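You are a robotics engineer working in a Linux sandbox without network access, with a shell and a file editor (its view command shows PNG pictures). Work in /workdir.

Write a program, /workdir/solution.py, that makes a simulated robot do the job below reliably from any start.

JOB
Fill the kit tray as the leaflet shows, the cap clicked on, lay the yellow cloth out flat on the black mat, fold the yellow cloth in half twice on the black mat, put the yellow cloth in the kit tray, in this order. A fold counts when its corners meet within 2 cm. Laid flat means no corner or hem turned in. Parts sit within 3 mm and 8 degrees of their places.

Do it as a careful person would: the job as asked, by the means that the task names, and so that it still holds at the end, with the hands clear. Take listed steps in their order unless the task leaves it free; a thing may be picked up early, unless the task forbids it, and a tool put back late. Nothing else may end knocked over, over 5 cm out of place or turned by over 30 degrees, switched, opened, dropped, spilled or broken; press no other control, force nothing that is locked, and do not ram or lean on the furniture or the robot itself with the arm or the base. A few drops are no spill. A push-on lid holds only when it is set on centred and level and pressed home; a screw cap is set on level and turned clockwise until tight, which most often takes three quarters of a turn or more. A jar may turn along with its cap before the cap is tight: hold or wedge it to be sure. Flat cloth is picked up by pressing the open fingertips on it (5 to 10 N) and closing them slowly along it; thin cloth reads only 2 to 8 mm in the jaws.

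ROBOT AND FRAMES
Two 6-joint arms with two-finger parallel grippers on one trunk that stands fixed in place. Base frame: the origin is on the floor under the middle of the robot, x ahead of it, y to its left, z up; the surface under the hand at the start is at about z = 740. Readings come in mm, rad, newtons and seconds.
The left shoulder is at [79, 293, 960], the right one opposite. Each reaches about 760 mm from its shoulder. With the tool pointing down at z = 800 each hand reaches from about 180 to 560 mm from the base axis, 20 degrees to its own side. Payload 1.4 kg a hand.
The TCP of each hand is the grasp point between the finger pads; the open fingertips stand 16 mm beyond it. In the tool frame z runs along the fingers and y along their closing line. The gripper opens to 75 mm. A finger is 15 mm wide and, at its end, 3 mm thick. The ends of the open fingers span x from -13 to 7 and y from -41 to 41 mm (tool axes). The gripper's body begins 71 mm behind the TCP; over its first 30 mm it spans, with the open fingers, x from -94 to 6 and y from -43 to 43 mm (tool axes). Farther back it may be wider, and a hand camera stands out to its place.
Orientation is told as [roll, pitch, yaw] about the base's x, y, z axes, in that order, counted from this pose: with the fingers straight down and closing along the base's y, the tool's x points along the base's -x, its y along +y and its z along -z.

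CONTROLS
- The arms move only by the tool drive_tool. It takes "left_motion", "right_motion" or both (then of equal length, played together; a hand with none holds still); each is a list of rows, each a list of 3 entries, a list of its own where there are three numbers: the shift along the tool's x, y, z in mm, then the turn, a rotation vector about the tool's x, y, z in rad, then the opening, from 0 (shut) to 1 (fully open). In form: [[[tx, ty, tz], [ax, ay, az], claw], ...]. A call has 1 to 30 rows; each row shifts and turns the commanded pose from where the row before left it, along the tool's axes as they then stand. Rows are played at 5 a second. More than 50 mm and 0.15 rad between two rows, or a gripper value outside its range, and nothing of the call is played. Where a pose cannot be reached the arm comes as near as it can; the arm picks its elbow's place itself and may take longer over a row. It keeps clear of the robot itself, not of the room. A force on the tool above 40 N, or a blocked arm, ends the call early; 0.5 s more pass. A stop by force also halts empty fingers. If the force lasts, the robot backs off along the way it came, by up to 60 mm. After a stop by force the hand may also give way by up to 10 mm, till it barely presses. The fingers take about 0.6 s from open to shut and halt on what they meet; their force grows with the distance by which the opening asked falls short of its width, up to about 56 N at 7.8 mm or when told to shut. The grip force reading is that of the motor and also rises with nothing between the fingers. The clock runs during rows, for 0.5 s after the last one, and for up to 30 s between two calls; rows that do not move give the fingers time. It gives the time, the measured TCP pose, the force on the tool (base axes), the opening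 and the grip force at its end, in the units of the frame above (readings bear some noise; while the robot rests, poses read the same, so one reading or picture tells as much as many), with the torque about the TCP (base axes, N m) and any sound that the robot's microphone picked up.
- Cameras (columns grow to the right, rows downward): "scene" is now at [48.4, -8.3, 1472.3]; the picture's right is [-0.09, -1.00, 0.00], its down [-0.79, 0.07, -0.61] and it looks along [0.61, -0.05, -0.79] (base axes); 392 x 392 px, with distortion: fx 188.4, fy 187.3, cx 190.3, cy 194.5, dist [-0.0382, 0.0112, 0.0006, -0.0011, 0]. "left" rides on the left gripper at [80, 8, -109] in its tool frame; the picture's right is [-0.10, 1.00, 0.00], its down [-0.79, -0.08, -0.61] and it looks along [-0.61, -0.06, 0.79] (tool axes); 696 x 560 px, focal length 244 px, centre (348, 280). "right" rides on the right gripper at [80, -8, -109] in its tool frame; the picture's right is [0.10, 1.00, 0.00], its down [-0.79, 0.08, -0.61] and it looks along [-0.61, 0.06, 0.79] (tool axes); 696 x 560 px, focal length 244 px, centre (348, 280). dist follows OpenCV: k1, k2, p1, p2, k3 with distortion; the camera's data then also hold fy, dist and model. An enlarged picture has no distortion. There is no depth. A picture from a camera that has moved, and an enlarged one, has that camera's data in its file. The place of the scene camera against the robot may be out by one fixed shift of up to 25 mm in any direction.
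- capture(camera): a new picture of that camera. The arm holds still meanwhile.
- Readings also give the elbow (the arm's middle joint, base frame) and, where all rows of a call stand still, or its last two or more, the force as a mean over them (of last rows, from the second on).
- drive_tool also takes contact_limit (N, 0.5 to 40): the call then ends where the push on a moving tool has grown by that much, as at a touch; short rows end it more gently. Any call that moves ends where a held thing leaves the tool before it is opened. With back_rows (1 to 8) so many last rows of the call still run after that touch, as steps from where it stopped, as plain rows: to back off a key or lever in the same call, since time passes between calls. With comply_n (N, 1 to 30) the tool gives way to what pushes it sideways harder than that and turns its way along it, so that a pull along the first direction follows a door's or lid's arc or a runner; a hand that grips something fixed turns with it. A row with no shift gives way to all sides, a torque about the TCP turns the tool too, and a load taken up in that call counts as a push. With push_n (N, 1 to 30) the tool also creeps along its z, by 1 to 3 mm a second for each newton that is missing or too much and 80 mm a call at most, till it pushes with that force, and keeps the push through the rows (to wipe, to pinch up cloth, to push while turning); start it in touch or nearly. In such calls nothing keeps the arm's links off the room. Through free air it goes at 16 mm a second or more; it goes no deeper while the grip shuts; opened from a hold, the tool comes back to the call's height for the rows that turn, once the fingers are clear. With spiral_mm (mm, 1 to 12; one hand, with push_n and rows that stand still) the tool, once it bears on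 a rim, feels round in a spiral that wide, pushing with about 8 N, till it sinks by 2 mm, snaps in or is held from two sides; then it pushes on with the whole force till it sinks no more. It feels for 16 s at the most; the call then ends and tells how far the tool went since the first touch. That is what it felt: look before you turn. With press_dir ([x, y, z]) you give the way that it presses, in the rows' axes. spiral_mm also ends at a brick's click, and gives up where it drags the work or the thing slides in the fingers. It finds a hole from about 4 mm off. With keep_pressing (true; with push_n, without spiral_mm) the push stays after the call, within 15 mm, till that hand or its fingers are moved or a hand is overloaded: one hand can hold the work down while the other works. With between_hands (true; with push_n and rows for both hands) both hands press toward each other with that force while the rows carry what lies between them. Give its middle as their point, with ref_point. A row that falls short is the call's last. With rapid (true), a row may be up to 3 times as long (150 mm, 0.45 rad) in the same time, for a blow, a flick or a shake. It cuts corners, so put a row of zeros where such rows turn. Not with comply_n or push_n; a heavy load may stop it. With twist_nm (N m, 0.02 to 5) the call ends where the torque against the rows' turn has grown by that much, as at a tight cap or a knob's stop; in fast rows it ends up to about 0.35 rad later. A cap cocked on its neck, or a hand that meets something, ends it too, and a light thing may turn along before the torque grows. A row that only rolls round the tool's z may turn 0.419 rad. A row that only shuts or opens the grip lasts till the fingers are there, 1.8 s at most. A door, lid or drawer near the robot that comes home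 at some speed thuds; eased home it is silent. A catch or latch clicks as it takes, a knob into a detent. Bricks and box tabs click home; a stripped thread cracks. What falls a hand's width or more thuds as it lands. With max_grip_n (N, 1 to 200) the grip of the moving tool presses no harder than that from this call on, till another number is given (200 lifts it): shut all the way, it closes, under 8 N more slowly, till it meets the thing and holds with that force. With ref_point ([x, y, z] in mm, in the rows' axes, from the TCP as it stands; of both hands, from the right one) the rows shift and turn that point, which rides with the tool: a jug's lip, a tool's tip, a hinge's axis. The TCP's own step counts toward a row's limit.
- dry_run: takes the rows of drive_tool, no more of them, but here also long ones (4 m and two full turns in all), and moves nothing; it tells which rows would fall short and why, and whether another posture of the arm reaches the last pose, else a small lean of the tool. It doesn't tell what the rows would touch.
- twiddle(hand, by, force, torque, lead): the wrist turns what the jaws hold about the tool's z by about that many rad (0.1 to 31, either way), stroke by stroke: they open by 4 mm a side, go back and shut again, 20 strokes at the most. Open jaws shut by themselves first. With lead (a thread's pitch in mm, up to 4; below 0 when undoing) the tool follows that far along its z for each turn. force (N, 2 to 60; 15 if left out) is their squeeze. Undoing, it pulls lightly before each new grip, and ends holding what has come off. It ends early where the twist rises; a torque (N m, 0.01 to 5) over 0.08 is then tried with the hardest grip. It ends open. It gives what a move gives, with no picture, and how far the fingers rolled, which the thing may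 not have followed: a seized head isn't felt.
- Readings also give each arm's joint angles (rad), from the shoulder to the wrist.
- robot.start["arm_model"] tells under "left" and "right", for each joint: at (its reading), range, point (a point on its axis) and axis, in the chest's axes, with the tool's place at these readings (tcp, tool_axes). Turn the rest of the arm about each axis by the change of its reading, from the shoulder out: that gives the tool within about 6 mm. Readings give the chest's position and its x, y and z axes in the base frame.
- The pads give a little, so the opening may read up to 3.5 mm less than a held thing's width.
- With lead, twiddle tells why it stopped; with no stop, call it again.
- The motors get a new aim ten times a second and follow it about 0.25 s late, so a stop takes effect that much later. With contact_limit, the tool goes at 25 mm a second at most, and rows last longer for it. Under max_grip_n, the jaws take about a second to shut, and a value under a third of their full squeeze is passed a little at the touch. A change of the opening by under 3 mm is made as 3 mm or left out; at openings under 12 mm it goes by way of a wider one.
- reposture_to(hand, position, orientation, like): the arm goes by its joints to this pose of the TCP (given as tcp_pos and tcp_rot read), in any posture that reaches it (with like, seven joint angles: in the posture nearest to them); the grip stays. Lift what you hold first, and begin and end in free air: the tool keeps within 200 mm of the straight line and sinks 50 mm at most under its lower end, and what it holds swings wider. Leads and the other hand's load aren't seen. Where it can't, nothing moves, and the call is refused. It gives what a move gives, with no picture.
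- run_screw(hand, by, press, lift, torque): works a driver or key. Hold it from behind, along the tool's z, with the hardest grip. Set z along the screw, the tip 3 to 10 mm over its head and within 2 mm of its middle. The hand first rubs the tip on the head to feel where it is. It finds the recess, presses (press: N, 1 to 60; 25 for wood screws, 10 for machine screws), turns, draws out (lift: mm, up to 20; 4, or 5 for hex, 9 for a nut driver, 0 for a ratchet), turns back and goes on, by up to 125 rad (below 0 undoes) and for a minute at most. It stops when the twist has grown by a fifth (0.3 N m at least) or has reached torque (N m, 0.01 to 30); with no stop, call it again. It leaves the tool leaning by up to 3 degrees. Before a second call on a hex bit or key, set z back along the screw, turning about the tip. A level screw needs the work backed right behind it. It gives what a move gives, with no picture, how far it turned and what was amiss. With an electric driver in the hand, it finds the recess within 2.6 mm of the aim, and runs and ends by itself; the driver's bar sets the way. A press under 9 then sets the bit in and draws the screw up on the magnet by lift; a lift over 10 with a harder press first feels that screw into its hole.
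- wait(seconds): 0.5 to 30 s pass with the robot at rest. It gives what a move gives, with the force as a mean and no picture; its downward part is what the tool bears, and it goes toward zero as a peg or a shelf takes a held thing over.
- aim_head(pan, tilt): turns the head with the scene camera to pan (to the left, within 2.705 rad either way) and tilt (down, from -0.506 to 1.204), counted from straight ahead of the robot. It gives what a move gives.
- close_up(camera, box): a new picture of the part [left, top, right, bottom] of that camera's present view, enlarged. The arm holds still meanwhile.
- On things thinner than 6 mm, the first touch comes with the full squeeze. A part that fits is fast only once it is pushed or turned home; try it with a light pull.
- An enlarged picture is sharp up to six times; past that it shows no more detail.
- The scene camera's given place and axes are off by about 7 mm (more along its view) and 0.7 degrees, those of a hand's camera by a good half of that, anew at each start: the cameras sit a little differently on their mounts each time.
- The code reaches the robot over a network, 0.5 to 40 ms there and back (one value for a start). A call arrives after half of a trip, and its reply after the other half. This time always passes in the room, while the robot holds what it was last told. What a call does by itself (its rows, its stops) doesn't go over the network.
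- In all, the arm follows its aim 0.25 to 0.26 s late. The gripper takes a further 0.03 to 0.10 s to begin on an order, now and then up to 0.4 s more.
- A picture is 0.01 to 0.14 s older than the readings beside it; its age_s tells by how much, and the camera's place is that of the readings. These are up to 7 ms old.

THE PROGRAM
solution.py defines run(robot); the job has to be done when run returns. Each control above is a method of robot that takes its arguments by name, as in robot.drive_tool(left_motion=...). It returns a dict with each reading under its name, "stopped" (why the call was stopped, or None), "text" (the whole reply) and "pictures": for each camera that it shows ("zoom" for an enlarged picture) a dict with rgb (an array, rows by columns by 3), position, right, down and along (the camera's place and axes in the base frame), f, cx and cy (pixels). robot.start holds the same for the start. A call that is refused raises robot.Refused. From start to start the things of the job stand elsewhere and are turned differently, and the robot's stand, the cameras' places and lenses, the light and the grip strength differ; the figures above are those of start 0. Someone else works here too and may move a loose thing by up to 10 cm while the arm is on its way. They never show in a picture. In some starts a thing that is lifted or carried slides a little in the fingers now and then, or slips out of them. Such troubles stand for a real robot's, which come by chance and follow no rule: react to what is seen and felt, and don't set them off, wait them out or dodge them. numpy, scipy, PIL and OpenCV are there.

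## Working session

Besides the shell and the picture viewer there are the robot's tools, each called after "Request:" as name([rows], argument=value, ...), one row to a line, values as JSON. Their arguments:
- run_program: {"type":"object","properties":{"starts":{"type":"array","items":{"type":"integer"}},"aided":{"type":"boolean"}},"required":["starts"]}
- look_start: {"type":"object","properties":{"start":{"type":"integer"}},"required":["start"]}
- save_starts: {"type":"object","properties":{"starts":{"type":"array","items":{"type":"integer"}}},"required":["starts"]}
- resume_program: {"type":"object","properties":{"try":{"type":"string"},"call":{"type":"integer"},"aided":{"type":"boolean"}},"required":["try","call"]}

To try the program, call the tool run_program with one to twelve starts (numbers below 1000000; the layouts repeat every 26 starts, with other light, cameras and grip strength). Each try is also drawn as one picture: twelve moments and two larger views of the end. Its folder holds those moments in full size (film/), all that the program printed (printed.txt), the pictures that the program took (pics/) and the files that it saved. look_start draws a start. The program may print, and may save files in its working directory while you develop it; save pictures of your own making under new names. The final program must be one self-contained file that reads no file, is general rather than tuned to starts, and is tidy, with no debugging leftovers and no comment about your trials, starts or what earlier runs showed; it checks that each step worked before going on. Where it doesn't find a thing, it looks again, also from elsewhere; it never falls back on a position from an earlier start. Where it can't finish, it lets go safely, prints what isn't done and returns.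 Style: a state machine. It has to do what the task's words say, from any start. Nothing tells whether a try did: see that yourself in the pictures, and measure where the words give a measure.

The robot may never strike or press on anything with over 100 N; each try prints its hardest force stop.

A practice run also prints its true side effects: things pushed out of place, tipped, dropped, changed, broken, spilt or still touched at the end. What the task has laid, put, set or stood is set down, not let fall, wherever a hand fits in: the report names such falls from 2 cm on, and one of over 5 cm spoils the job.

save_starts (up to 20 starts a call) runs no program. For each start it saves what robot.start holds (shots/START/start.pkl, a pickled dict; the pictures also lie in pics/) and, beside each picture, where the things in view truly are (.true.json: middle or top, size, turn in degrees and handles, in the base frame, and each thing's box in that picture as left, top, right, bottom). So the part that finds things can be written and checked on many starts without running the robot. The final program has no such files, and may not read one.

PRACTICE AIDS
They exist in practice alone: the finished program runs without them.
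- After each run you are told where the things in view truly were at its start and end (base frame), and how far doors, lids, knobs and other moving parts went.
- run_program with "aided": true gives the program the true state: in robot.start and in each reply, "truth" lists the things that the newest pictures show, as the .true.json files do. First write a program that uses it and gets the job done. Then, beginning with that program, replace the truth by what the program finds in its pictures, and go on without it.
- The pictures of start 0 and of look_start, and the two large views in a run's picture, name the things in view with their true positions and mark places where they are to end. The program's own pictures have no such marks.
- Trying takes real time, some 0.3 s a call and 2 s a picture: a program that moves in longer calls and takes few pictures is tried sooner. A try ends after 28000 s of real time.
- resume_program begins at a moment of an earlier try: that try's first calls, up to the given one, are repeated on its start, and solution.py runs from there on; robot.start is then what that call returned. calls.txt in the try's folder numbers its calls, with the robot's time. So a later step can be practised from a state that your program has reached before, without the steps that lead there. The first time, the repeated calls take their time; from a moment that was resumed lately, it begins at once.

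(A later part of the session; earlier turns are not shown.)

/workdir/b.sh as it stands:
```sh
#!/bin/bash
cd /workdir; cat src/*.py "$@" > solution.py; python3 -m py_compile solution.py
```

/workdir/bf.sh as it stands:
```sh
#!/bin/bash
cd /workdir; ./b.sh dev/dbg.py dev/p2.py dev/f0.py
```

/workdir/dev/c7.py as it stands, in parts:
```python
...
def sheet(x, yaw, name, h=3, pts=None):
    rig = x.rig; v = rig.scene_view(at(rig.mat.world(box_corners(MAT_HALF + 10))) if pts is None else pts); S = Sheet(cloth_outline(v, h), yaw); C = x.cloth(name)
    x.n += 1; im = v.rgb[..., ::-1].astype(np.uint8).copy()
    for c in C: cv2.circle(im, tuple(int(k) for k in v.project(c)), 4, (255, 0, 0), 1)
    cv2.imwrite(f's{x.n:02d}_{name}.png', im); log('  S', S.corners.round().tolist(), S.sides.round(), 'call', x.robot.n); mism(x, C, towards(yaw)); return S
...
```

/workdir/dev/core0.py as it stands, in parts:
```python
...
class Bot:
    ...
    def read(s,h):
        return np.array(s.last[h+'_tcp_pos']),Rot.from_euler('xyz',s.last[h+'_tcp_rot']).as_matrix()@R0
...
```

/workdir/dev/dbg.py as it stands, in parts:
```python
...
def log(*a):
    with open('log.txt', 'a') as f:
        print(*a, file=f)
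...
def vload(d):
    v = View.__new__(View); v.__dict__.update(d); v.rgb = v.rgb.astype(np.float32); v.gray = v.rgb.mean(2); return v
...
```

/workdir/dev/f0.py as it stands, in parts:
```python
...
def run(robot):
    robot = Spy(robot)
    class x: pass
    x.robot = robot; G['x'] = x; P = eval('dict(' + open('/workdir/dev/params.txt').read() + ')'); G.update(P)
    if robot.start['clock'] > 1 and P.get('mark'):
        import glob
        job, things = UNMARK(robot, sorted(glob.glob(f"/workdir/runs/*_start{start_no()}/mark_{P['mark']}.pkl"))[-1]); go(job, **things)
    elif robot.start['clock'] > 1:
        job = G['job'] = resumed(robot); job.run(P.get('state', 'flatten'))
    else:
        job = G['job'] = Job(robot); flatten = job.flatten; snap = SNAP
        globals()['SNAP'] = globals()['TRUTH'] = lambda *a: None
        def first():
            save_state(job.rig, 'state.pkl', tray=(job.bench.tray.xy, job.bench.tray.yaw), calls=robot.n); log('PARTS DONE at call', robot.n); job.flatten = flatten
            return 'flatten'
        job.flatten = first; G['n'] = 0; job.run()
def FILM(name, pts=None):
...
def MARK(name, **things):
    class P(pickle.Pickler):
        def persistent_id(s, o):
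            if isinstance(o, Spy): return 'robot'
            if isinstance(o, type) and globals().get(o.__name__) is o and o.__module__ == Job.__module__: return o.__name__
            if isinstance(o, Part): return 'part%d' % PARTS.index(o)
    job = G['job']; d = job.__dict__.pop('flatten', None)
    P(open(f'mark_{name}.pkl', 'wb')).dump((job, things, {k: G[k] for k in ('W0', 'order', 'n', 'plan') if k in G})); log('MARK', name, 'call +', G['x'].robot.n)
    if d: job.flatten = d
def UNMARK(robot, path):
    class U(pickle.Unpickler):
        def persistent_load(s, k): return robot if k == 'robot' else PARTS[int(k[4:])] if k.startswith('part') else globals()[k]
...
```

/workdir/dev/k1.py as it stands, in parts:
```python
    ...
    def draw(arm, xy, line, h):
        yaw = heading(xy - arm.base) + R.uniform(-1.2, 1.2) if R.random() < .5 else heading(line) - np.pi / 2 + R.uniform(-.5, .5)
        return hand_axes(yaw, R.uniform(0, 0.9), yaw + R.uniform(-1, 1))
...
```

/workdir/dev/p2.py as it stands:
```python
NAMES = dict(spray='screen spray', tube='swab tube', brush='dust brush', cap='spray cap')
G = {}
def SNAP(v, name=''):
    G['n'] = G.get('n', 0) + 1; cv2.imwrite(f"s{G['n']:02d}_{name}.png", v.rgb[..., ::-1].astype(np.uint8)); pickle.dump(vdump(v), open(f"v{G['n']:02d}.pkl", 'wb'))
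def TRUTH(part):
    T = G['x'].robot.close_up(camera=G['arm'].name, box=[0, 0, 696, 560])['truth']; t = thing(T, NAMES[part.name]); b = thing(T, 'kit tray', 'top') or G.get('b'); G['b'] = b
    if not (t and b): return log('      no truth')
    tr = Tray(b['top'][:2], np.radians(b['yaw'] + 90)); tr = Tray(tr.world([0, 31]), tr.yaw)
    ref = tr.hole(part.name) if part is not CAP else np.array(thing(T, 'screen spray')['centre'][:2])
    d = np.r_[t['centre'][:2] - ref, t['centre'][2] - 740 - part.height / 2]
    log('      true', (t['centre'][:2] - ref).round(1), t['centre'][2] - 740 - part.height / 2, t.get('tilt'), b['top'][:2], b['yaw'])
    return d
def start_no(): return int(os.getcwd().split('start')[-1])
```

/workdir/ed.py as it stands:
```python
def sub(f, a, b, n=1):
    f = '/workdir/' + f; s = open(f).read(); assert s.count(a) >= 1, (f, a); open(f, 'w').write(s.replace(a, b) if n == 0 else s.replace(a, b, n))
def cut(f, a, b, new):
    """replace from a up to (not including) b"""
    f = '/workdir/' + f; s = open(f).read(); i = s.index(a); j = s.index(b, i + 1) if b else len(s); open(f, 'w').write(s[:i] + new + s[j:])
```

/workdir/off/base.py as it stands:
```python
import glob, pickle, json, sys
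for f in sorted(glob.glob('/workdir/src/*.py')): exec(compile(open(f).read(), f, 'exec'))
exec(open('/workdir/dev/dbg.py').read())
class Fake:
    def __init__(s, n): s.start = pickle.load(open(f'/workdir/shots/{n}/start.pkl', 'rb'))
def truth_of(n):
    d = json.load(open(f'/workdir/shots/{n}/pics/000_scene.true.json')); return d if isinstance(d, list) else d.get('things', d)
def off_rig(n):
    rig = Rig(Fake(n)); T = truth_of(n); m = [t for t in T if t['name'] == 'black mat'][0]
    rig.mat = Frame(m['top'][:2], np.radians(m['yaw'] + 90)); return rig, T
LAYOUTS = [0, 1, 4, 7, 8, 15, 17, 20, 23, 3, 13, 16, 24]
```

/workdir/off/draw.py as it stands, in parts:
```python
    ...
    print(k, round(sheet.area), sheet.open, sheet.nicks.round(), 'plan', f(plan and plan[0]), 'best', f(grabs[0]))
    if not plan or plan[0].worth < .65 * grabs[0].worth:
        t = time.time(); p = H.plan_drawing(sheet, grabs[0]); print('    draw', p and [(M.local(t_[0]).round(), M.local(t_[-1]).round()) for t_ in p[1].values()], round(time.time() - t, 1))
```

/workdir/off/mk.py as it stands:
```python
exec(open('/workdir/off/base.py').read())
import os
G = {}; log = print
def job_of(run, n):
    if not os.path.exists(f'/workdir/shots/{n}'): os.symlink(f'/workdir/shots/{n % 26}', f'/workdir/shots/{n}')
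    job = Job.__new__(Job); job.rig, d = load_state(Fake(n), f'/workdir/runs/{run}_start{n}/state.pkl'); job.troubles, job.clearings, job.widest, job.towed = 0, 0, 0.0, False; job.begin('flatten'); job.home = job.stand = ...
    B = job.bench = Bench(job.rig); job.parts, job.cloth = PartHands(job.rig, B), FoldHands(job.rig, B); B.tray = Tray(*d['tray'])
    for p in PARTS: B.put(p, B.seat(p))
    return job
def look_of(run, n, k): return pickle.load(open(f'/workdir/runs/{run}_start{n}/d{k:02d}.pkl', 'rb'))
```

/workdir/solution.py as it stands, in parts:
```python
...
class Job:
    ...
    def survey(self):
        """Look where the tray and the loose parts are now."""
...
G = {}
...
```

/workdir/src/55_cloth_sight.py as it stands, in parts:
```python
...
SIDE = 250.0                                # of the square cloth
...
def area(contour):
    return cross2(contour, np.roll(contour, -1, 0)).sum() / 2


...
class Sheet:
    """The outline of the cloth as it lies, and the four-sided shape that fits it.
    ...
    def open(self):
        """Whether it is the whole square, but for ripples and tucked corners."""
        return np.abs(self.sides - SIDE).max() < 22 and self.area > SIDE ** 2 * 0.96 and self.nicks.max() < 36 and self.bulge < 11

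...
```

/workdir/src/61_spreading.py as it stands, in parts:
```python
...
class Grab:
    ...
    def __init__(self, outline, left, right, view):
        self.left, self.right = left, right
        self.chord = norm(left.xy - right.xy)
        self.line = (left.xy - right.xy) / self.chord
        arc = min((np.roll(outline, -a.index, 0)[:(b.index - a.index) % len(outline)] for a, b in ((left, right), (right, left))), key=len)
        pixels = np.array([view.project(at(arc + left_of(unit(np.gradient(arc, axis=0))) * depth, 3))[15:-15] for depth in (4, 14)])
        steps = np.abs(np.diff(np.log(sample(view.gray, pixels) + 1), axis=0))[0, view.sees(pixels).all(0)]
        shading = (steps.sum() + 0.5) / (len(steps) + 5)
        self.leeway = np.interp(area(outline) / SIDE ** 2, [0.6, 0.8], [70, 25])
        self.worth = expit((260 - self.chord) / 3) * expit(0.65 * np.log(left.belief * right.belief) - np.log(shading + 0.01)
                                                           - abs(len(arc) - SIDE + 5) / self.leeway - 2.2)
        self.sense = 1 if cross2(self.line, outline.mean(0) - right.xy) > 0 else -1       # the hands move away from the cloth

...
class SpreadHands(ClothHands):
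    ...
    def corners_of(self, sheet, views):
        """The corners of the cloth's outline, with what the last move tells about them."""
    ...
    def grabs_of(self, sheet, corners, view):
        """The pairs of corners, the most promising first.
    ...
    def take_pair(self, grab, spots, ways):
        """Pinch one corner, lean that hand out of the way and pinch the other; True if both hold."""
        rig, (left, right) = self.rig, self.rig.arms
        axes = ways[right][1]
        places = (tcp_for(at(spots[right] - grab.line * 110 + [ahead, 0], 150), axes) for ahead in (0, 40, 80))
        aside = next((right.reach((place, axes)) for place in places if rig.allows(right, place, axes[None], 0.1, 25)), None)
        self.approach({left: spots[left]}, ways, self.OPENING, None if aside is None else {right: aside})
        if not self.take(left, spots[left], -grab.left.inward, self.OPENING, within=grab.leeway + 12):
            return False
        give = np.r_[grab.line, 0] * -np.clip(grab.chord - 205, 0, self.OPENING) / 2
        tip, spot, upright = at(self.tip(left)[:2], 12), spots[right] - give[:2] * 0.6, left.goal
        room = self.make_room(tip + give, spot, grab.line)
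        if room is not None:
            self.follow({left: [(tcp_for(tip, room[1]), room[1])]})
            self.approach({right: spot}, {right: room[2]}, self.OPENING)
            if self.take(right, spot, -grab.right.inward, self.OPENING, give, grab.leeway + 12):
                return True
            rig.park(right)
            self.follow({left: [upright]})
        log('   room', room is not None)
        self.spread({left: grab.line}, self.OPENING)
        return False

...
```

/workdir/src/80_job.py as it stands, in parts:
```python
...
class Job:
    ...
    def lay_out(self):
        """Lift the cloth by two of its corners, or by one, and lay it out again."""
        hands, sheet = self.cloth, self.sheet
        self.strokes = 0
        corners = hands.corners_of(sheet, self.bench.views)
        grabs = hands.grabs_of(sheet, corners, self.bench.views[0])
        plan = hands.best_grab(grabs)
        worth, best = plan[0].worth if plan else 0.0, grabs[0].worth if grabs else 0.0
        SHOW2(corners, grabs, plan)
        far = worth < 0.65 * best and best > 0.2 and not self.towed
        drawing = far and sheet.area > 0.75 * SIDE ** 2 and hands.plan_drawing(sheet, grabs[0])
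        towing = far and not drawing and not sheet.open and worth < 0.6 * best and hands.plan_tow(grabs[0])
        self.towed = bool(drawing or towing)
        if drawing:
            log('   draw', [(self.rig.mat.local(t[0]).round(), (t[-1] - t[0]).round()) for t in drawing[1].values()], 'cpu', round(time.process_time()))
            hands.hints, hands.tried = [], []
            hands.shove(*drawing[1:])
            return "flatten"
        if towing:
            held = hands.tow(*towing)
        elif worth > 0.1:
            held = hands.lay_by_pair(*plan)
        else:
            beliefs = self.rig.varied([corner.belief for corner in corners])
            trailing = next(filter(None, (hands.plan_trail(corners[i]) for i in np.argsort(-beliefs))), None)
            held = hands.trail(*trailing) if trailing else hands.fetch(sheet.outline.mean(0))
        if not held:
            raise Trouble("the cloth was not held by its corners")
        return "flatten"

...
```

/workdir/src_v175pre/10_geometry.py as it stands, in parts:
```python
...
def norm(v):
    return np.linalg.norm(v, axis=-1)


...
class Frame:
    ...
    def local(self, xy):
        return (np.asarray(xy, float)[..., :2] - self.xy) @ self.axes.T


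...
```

```bash
cd /workdir && cat > off/grabs.py <<'EOF'
exec(open('/workdir/off/mk.py').read())
import sys, time
run, n = int(sys.argv[1]), int(sys.argv[2]); job = job_of(run, n); H = job.cloth; M = job.rig.mat
class L: combs = True
H.lanes = [L]
for k in map(int, sys.argv[3:]):
    d = look_of(run, n, k); v = vload(d['view']); sheet = Sheet(d['outline'], M.yaw); H.hints = d['hints']
    corners = H.corners_of(sheet, [v]); grabs = H.grabs_of(sheet, corners, v)
    print(k, round(sheet.area), sheet.sides.round(), 'true', M.local(d['C']).round().astype(int).tolist(), 'hints', [(M.local(x).round().tolist() if norm(x) > 2 else 'dir', o) for x, o in d['hints']])
    seen = set()
    for g in grabs[:8]:
        key = frozenset((g.left.index, g.right.index))
        if key in seen: continue
        seen.add(key); print('    ', round(float(g.worth), 2), round(g.chord), M.local(g.left.xy).round().astype(int).tolist(), round(g.left.belief, 2), M.local(g.right.xy).round().astype(int).tolist(), round(g.right.belief, 2))
EOF
python3 off/grabs.py 174 134 4 6 8 9 10; python3 - <<'EOF'
import cv2,glob,numpy as np
fs=sorted(glob.glob('/workdir/runs/174_start134/s*.png'))[3:11]
ims=[cv2.resize(cv2.imread(f),(400,400)) for f in fs]
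cv2.imwrite('/workdir/view/a.png',np.vstack([np.hstack(ims[:4]),np.hstack(ims[4:8])]))
EOF
```

```text
4 52686 [256. 200. 241. 213.] true [[171, -69], [-72, -56], [-106, 115], [147, 135]] hints [([145.0, 126.0], 2.0), ([145.0, -126.0], 2.0), ('dir', 2.0)]
     0.61 252 [146, 134] 0.87 [-106, 114] 0.91
     0.6 218 [146, 134] 0.87 [167, -83] 0.9
     0.47 252 [167, -83] 0.9 [-85, -83] 0.44
     0.44 205 [146, 134] 0.87 [168, -70] 0.73
     0.3 254 [168, -70] 0.73 [-85, -83] 0.44
6 55616 [252. 209. 249. 223.] true [[117, -76], [-112, -85], [-131, 128], [124, 114]] hints [([-125.0, 125.0], 2.0), ([-125.0, -125.0], 2.0), ('dir', 2.0)]
     0.57 225 [-132, 127] 0.92 [-100, -96] 0.37
     0.55 255 [123, 112] 0.88 [-132, 127] 0.92
     0.51 218 [123, 112] 0.88 [118, -105] 0.84
     0.43 216 [-132, 127] 0.92 [-127, -89] 0.52
     0.43 218 [118, -105] 0.84 [-100, -96] 0.37
     0.41 246 [118, -105] 0.84 [-127, -89] 0.52
8 56533 [254. 215. 253. 222.] true [[119, -62], [-109, -80], [-137, 134], [121, 129]] hints [([-125.0, 126.0], 2.0), ([-125.0, -126.0], 2.0), ('dir', 2.0)]
     0.58 220 [-99, -94] 0.74 [121, -91] 0.81
     0.52 233 [121, -91] 0.81 [-112, -86] 0.5
     0.49 219 [121, 128] 0.8 [121, -91] 0.81
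     0.49 219 [-136, 133] 0.93 [-126, -86] 0.63
     0.45 257 [121, 128] 0.8 [-136, 133] 0.93
9 57084 [253. 219. 253. 220.] true [[148, -73], [-97, -98], [-109, 120], [149, 119]] hints [([145.0, 125.0], 2.0), ([145.0, -125.0], 2.0), ('dir', 2.0)]
     0.57 221 [148, 118] 0.88 [147, -104] 0.88
     0.51 245 [147, -104] 0.88 [-98, -100] 0.42
     0.44 257 [148, 118] 0.88 [-109, 119] 0.91
     0.44 220 [-109, 119] 0.91 [-98, -100] 0.42
     0.13 251 [147, -104] 0.88 [-104, -83] 0.12
10 55408 [252. 204. 253. 227.] true [[128, -71], [-109, -60], [-140, 121], [118, 126]] hints [([-125.0, 125.0], 2.0), ([-125.0, -125.0], 2.0), ('dir', 2.0)]
     0.5 216 [118, 124] 0.8 [134, -91] 0.91
     0.38 258 [118, 124] 0.8 [-140, 119] 0.92
     0.34 203 [-140, 119] 0.92 [-127, -83] 0.81
     0.23 261 [134, -91] 0.91 [-127, -83] 0.81
     0.0 321 [118, 124] 0.8 [-127, -83] 0.81
     0.0 345 [-140, 119] 0.92 [134, -91] 0.91
```

View /workdir/view/a.png

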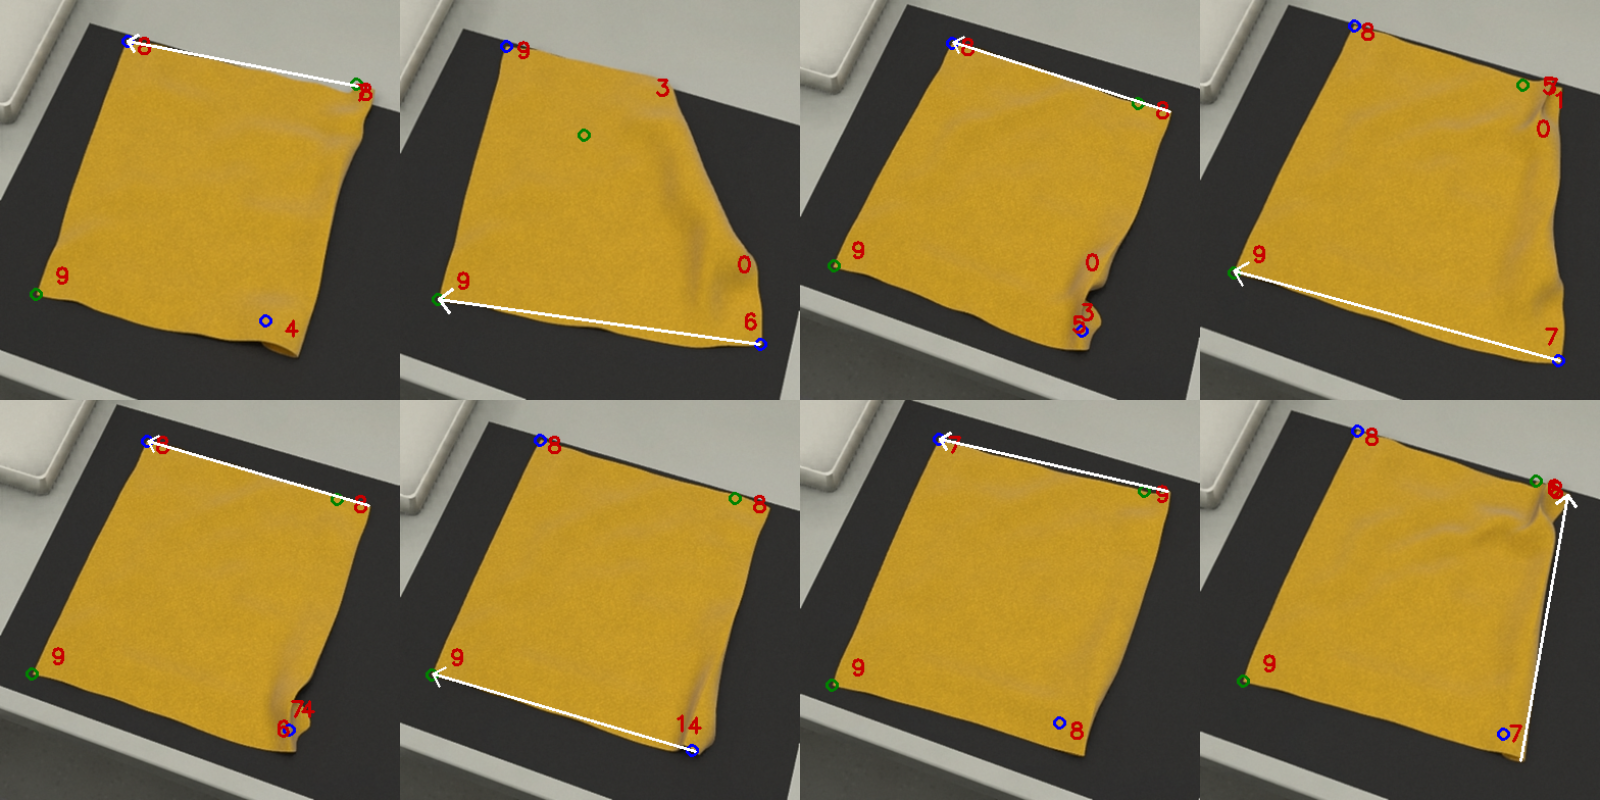

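```bash
cd /workdir && python3 - <<'EOF'
from ed import *
f='src/61_spreading.py'
cut(f, '        self.leeway = np.interp', '        self.sense = 1 if', '''        self.leeway = np.interp(area(outline) / SIDE ** 2, [0.6, 0.8], [70, 15])
        misfit = max(abs(len(arc) - SIDE - 2) - 9, 0) / self.leeway
        self.worth = expit((266 - self.chord) / 3) * expit(0.65 * np.log(left.belief * right.belief) - np.log(shading + 0.01) - misfit - 2.3)
''')
sub(f, 'within=grab.leeway + 12', 'within=grab.leeway + 22')
sub(f, 'give, grab.leeway + 12)', 'give, grab.leeway + 22)')
EOF
./bf.sh; python3 off/draw.py 174 134 4 5 6 7 8 9 10 11;  python3 off/draw.py 174 123 5 6 7 8 9 10 11; python3 off/grabs.py 174 123 6 7 9 10 11 | cut -c1-150
```

```text
lanes 8.0 True
4 52686 False [1. 1. 1. 3.] plan (0.58, 252, 1, [167, -83], [-85, -83]) best (0.72, 252, -1, [146, 134], [-106, 114])
5 51739 False [ 0.  0. 24.  2.] plan (0.7, 248, -1, [-105, 91], [-55, -152]) best (0.73, 255, -1, [147, 128], [-105, 91])
6 55616 False [1. 0. 3. 1.] plan (0.57, 225, -1, [-132, 127], [-100, -96]) best (0.73, 255, -1, [123, 112], [-132, 127])
7 56367 False [ 0.  0. 13.  3.] plan (0.7, 254, -1, [-106, 116], [-90, -137]) best (0.72, 256, -1, [150, 109], [-106, 116])
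8 56533 False [0. 0. 1. 0.] plan (0.54, 233, 1, [121, -91], [-112, -86]) best (0.69, 257, -1, [121, 128], [-136, 133])
9 57084 False [0. 0. 2. 0.] plan (0.53, 245, 1, [147, -104], [-98, -100]) best (0.69, 257, -1, [148, 118], [-109, 119])
10 55408 False [0. 0. 0. 2.] plan (0.54, 261, 1, [134, -91], [-127, -83]) best (0.66, 258, -1, [118, 124], [-140, 119])
11 51456 False [0. 1. 1. 8.] plan (0.58, 244, 1, [147, -86], [-95, -107]) best (0.69, 258, -1, [151, 108], [-107, 109])
lanes 7.8 True
5 40791 False [24.  2.  5. 17.] plan (0.52, 223, -1, [-98, -161], [121, -123]) best (0.52, 223, -1, [-98, -161], [121, -123])
6 54324 False [21.  1.  3.  0.] plan (0.63, 244, -1, [-97, -50], [145, -87]) best (0.63, 244, -1, [-97, -50], [145, -87])
7 55140 False [25.  1.  1.  0.] plan (0.71, 249, -1, [-96, -133], [152, -114]) best (0.71, 249, -1, [-96, -133], [152, -114])
8 41045 False [ 1. 12.  9.  0.] plan (0.65, 224, 1, [69, 93], [101, -128]) best (0.65, 224, 1, [69, 93], [101, -128])
9 57970 False [ 3.  0. 17. 12.] plan (0.71, 251, 1, [-98, 169], [153, 165]) best (0.71, 251, 1, [-98, 169], [153, 165])
10 59130 False [ 4. 16.  1.  4.] plan (0.56, 242, 1, [158, 103], [104, -133]) best (0.56, 242, 1, [158, 103], [104, -133])
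11 56951 False [ 2.  3. 14. 20.] plan (0.65, 247, -1, [-67, 164], [-120, -77]) best (0.65, 247, -1, [-67, 164], [-120, -77])
6 54324 [182. 255. 250. 252.] true [[148, -88], [-97, -49], [36, 152], [155, 136]] hints [([-105.0, 163.0], 2.0), ([145.0, 163.0], 2.0), ('dir', 2.0)]
     0.63 244 [-97, -50] 0.74 [145, -87] 0.86
     0.48 255 [152, 168] 0.51 [145, -87] 0.86
     0.46 256 [-3, 188] 0.89 [-97, -50] 0.74
     0.21 219 [178, 130] 0.31 [145, -87] 0.86
     0.13 190 [-3, 188] 0.89 [178, 130] 0.31
     0.01 156 [-3, 188] 0.89 [152, 168] 0.51
     0.0 169 [-3, 188] 0.89 [-71, 33] 0.1
7 55140 [211. 244. 226. 247.] true [[155, -115], [-97, -132], [-81, 109], [112, 100]] hints [([-105.0, -125.0], 2.0), ([145.0, -125.0], 2.0), ('dir', 
     0.71 249 [-96, -133] 0.95 [152, -114] 0.9
     0.33 223 [-93, 90] 0.41 [-96, -133] 0.95
     0.06 183 [-47, 120] 0.4 [134, 89] 0.3
     0.06 218 [-89, 84] 0.12 [-96, -133] 0.95
     0.04 185 [101, 123] 0.48 [148, -57] 0.42
     0.03 256 [148, -57] 0.42 [-96, -133] 0.95
     0.02 197 [-93, 90] 0.41 [101, 123] 0.48
9 57970 [259. 252. 204. 249.] true [[-99, 171], [156, 167], [105, -28], [-77, -66]] hints [([-107.0, 163.0], 2.0), ([147.0, 163.0], 2.0), ('dir', 2.0)
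     0.71 251 [-98, 169] 0.9 [153, 165] 0.86
     0.55 234 [-98, 169] 0.9 [-94, -66] 0.35
     0.35 252 [-98, 169] 0.9 [-74, -82] 0.27
     0.0 259 [-98, 169] 0.9 [145, 79] 0.12
     0.0 273 [145, 79] 0.12 [-74, -82] 0.27
     0.0 280 [145, 79] 0.12 [-94, -66] 0.35
10 59130 [263. 255. 217. 236.] true [[-102, -133], [-76, 104], [161, 105], [91, -103]] hints [([-105.0, -125.0], 2.0), ([145.0, -125.0], 2.0), ('dir',
     0.56 242 [158, 103] 0.79 [104, -133] 0.53
     0.55 236 [-92, 103] 0.33 [-99, -133] 0.95
     0.53 232 [-73, 122] 0.63 [158, 103] 0.79
     0.49 250 [-92, 103] 0.33 [158, 103] 0.79
     0.47 256 [-73, 122] 0.63 [-99, -133] 0.95
     0.12 203 [-99, -133] 0.95 [104, -133] 0.53
     0.01 265 [152, -46] 0.3 [-99, -133] 0.95
11 56951 [201. 241. 265. 253.] true [[-119, -79], [-50, 132], [129, 174], [103, -58]] hints [([-105.0, 163.0], 2.0), ([145.0, 163.0], 2.0), ('dir', 2.
     0.65 247 [-67, 164] 0.85 [-120, -77] 0.87
     0.53 229 [-120, -77] 0.87 [109, -74] 0.39
     0.51 245 [125, 171] 0.9 [109, -74] 0.39
     0.35 220 [105, 178] 0.44 [129, -41] 0.2
     0.19 252 [-120, -77] 0.87 [129, -41] 0.2
     0.19 212 [125, 171] 0.9 [129, -41] 0.2
     0.13 252 [105, 178] 0.44 [109, -74] 0.39
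     0.11 239 [105, 178] 0.44 [-110, 74] 0.14
```

```bash
cd /workdir && python3 - <<'EOF'
from ed import *
f='src/80_job.py'
sub(f, "far = worth < 0.65 * best and best > 0.2", "far = worth < 0.86 * best and best > 0.2")
sub('off/draw.py', ".65 * grabs", ".86 * grabs")
EOF
./bf.sh; python3 off/draw.py 174 134 4 6 8 9 10 11 | cut -c1-200; python3 off/names.py | tail -5
```

```text
lanes 7.6 True
4 52686 False [1. 1. 1. 3.] plan (0.58, 252, 1, [167, -83], [-85, -83]) best (0.72, 252, -1, [146, 134], [-106, 114])
    draw [(array([139., -62.]), array([  99., -122.])), (array([-59., -60.]), array([ -99., -120.]))] 0.7
6 55616 False [1. 0. 3. 1.] plan (0.57, 225, -1, [-132, 127], [-100, -96]) best (0.73, 255, -1, [123, 112], [-132, 127])
    draw [(array([-101.,  -66.]), array([-101., -166.])), (array([ 92., -81.]), array([  92., -181.]))] 0.5
8 56533 False [0. 0. 1. 0.] plan (0.54, 233, 1, [121, -91], [-112, -86]) best (0.69, 257, -1, [121, 128], [-136, 133])
    draw [(array([-101.,  -62.]), array([ -61., -162.])), (array([ 95., -68.]), array([ 135., -168.]))] 0.7
9 57084 False [0. 0. 2. 0.] plan (0.53, 245, 1, [147, -104], [-98, -100]) best (0.69, 257, -1, [148, 118], [-109, 119])
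    draw [(array([-72., -78.]), array([ -72., -178.])), (array([121., -80.]), array([ 121., -180.]))] 0.8
10 55408 False [0. 0. 0. 2.] plan (0.54, 261, 1, [134, -91], [-127, -83]) best (0.66, 258, -1, [118, 124], [-140, 119])
    draw [(array([-100.,  -61.]), array([-100., -121.])), (array([106., -69.]), array([ 106., -129.]))] 0.5
11 51456 False [0. 1. 1. 8.] plan (0.58, 244, 1, [147, -86], [-95, -107]) best (0.69, 258, -1, [151, 108], [-107, 109])
    draw [(array([120., -64.]), array([  80., -124.])), (array([-70., -83.]), array([-110., -143.]))] 0.7
undefined ['go']
unused ['FILM', '__getattr__', 'persistent_id', 'persistent_load', 'rotvec', 'vload']
unused names ['_LOG']
unused attrs []
```

```bash
cd /workdir && python3 - <<'EOF'
import glob,re,ast
for f in sorted(glob.glob('runs/17[0-4]*/log.txt')):
    L=open(f).read().split('\n'); o={}
    for l in L:
        m=re.match(r'\s+(laid|pinned|slip|down|out) near (\[.*?\]) (\[.*?\]) far (\[.*?\]) (\[.*?\]) tip (\[.*?\]) max (\d+)',l)
        if m:
            v=[ast.literal_eval(x)[:2] for x in m.groups()[1:6]]
            if m[1] in('pinned','slip'): o.setdefault(m[1],v)
            if m[1]=='out':
                s=lambda v:' '.join(f'{a:3d},{b:3d}' for a,b in v)
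                print(f[5:17].ljust(12),'pin',s(o['pinned'][:4]),'| slip',s(o['slip'][:2]),'tip',s(o['slip'][4:]),'| cor',o.get('far'),'| out',s(v[:4]),'max',m[7]); o={}
        m=re.match(r'\s+far \[(.*)\]',l)
        if m: o['far']=[round(float(x)) for x in m[1].split()]
EOF
```

```text
170_start41/ pin   1,  1  10,  2   2,  3  15,-15 | slip   2,  4  14,  7 tip  25,-25 | cor None | out   3,  4 -13, 12   0,  2   7,-16 max 36
170_start98/ pin  -7, -6 -10, -9 -15, -5  -3,  8 | slip  -5, -3  -8,  1 tip  21,-26 | cor None | out   3,  5  -3, 15 -19, -7  -3,  8 max 27
173_start111 pin  -3,  0  -3, -6 -12,-25  -4,  7 | slip   0, -1  -1, -2 tip  25,-29 | cor None | out   0,  3  -7, 12 -18,-28  -2,  4 max 42
173_start114 pin   6, -1  -5, -8  -5,  8  10, -7 | slip  17,  2  -3, -4 tip  24,-25 | cor None | out  -3, 11   1,  4  -1,-14   2,  8 max 25
173_start121 pin  -8,  0  -7,-10 -10,  9  -7,  8 | slip  -2,  4   1,  0 tip  25,-24 | cor None | out   8,  5   1,  8  -7,  9  -4,  8 max 15
173_start124 pin  -2,  5  -6,  7  -6, 10   3,  4 | slip   0,  8  -4,  8 tip  26,-25 | cor None | out   4, 12  13,  7  -2,  8   3,  4 max 15
173_start127 pin   3, -4 -22,-39 -30, 11  -2,  5 | slip  10,  4 -14,-25 tip  21,-29 | cor None | out -16, 12  12,-30 -25, 10   0,  3 max 54
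173_start128 pin   2,  3  -3,  2   2,  3   9, -2 | slip   3,  5  -1,  3 tip  24,-26 | cor None | out  -3,  9  11, -3   4,  0   6, -1 max 19
174_start112 pin  -6, -9 -10, -9  -5, 13  -5, 14 | slip  -1, -1  -4,  0 tip  27,-28 | cor [-2, 9] | out   4,  9  -1, 18  -5, 12  -5, 13 max 10
174_start131 pin   0, -7  -7, -3  -6,  7  -1,  3 | slip   8, -7   5,-14 tip  23,-26 | cor [9, -12] | out  -4,-25  -9,-20   5,-13   9,-13 max 20
174_start133 pin   1,  3   4, -1   7, -8   7,-10 | slip   3,  6   7,  3 tip  25,-27 | cor [6, -12] | out   7,-17  -4, -7   3, -7   1, -8 max 17
174_start137 pin  -5, -5 -13, -7  -6,  5  -3,  9 | slip  -4, -5 -10, -4 tip  23,-28 | cor [-2, 3] | out  -2,  5  -1,  9 -18,  7 -14, 10 max 20
174_start140 pin  -2,  1  -6, -4  -4, 10   1,  9 | slip   0,  0  -4, -3 tip  24,-26 | cor [2, 0] | out   4,  3  -3, 10  -6, 10  -1,  9 max 13
174_start147 pin  -5,  2  -3, -6  -3,  6  -2,  5 | slip  -1,  3   0,  0 tip  27,-27 | cor [0, 0] | out   7, -6   0,  1  -6,  6  -4,  4 max 18
174_start150 pin   1,  2  -4,  5  -2,  8   2,  4 | slip   5,  5   0,  8 tip  26,-26 | cor [2, 2] | out  -3, 11   5,  4   2,  4   4,  2 max 12
```

```bash
cd /workdir && python3 - <<'EOF'
from ed import *
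sub('dev/f0.py', "        job.flatten = first; G['n'] = 0; job.run()", """        survey = job.survey
        def limited():
            if job.rig.reply['clock'] > (G.get('tmax', 1e9) + 300 if G['n'] else G.get('pmax', 1e9)): raise SystemExit
            return survey()
        job.flatten = first; job.survey = limited; G['n'] = 0; job.run()""")
sub('dev/f0.py', "job = G['job']; d = job.__dict__.pop('flatten', None)", "job = G['job']; d = job.__dict__.pop('flatten', None); s_ = job.__dict__.pop('survey', None)")
sub('dev/f0.py', "    if d: job.flatten = d\n", "    if d: job.flatten = d\n    if s_: job.survey = s_\n")
EOF
grep -h "STATE flatten" runs/174_*/log.txt | head -0; for r in runs/174_*; do grep "STATE flatten" $r/log.txt | head -1; grep STATE $r/log.txt | tail -1; done | paste - -; echo "max=14, tmax=1500, pmax=800" > dev/params.txt; ./bf.sh; python3 -c "import ast;ast.parse(open('/workdir/solution.py').read())"
```

```text
STATE flatten 714.2 37 806	STATE inspect 1069.2 63 1680
STATE flatten 300.1 13 371	STATE flatten 992.2 44 2063
STATE flatten 259.4 13 317	STATE inspect 845.0 72 1721
STATE flatten 367.3 19 450	STATE inspect 835.2 48 1518
STATE flatten 302.0 15 343	STATE flatten 973.7 44 1846
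STATE flatten 437.9 22 485	STATE inspect 955.5 54 1628
STATE flatten 557.1 35 597	STATE inspect 1054.9 74 1769
STATE survey 2055.5 69 1884	STATE survey 2328.2 69 2363
STATE flatten 238.6 11 268	STATE inspect 554.5 32 942
STATE flatten 372.8 19 420	STATE inspect 766.7 82 1314
STATE flatten 319.3 13 438	STATE flatten 857.6 40 1508
```

```bash
cd /workdir && echo "max=14, tmax=1500, pmax=1000" > dev/params.txt; ./bf.sh
```

```text
(no output)
```

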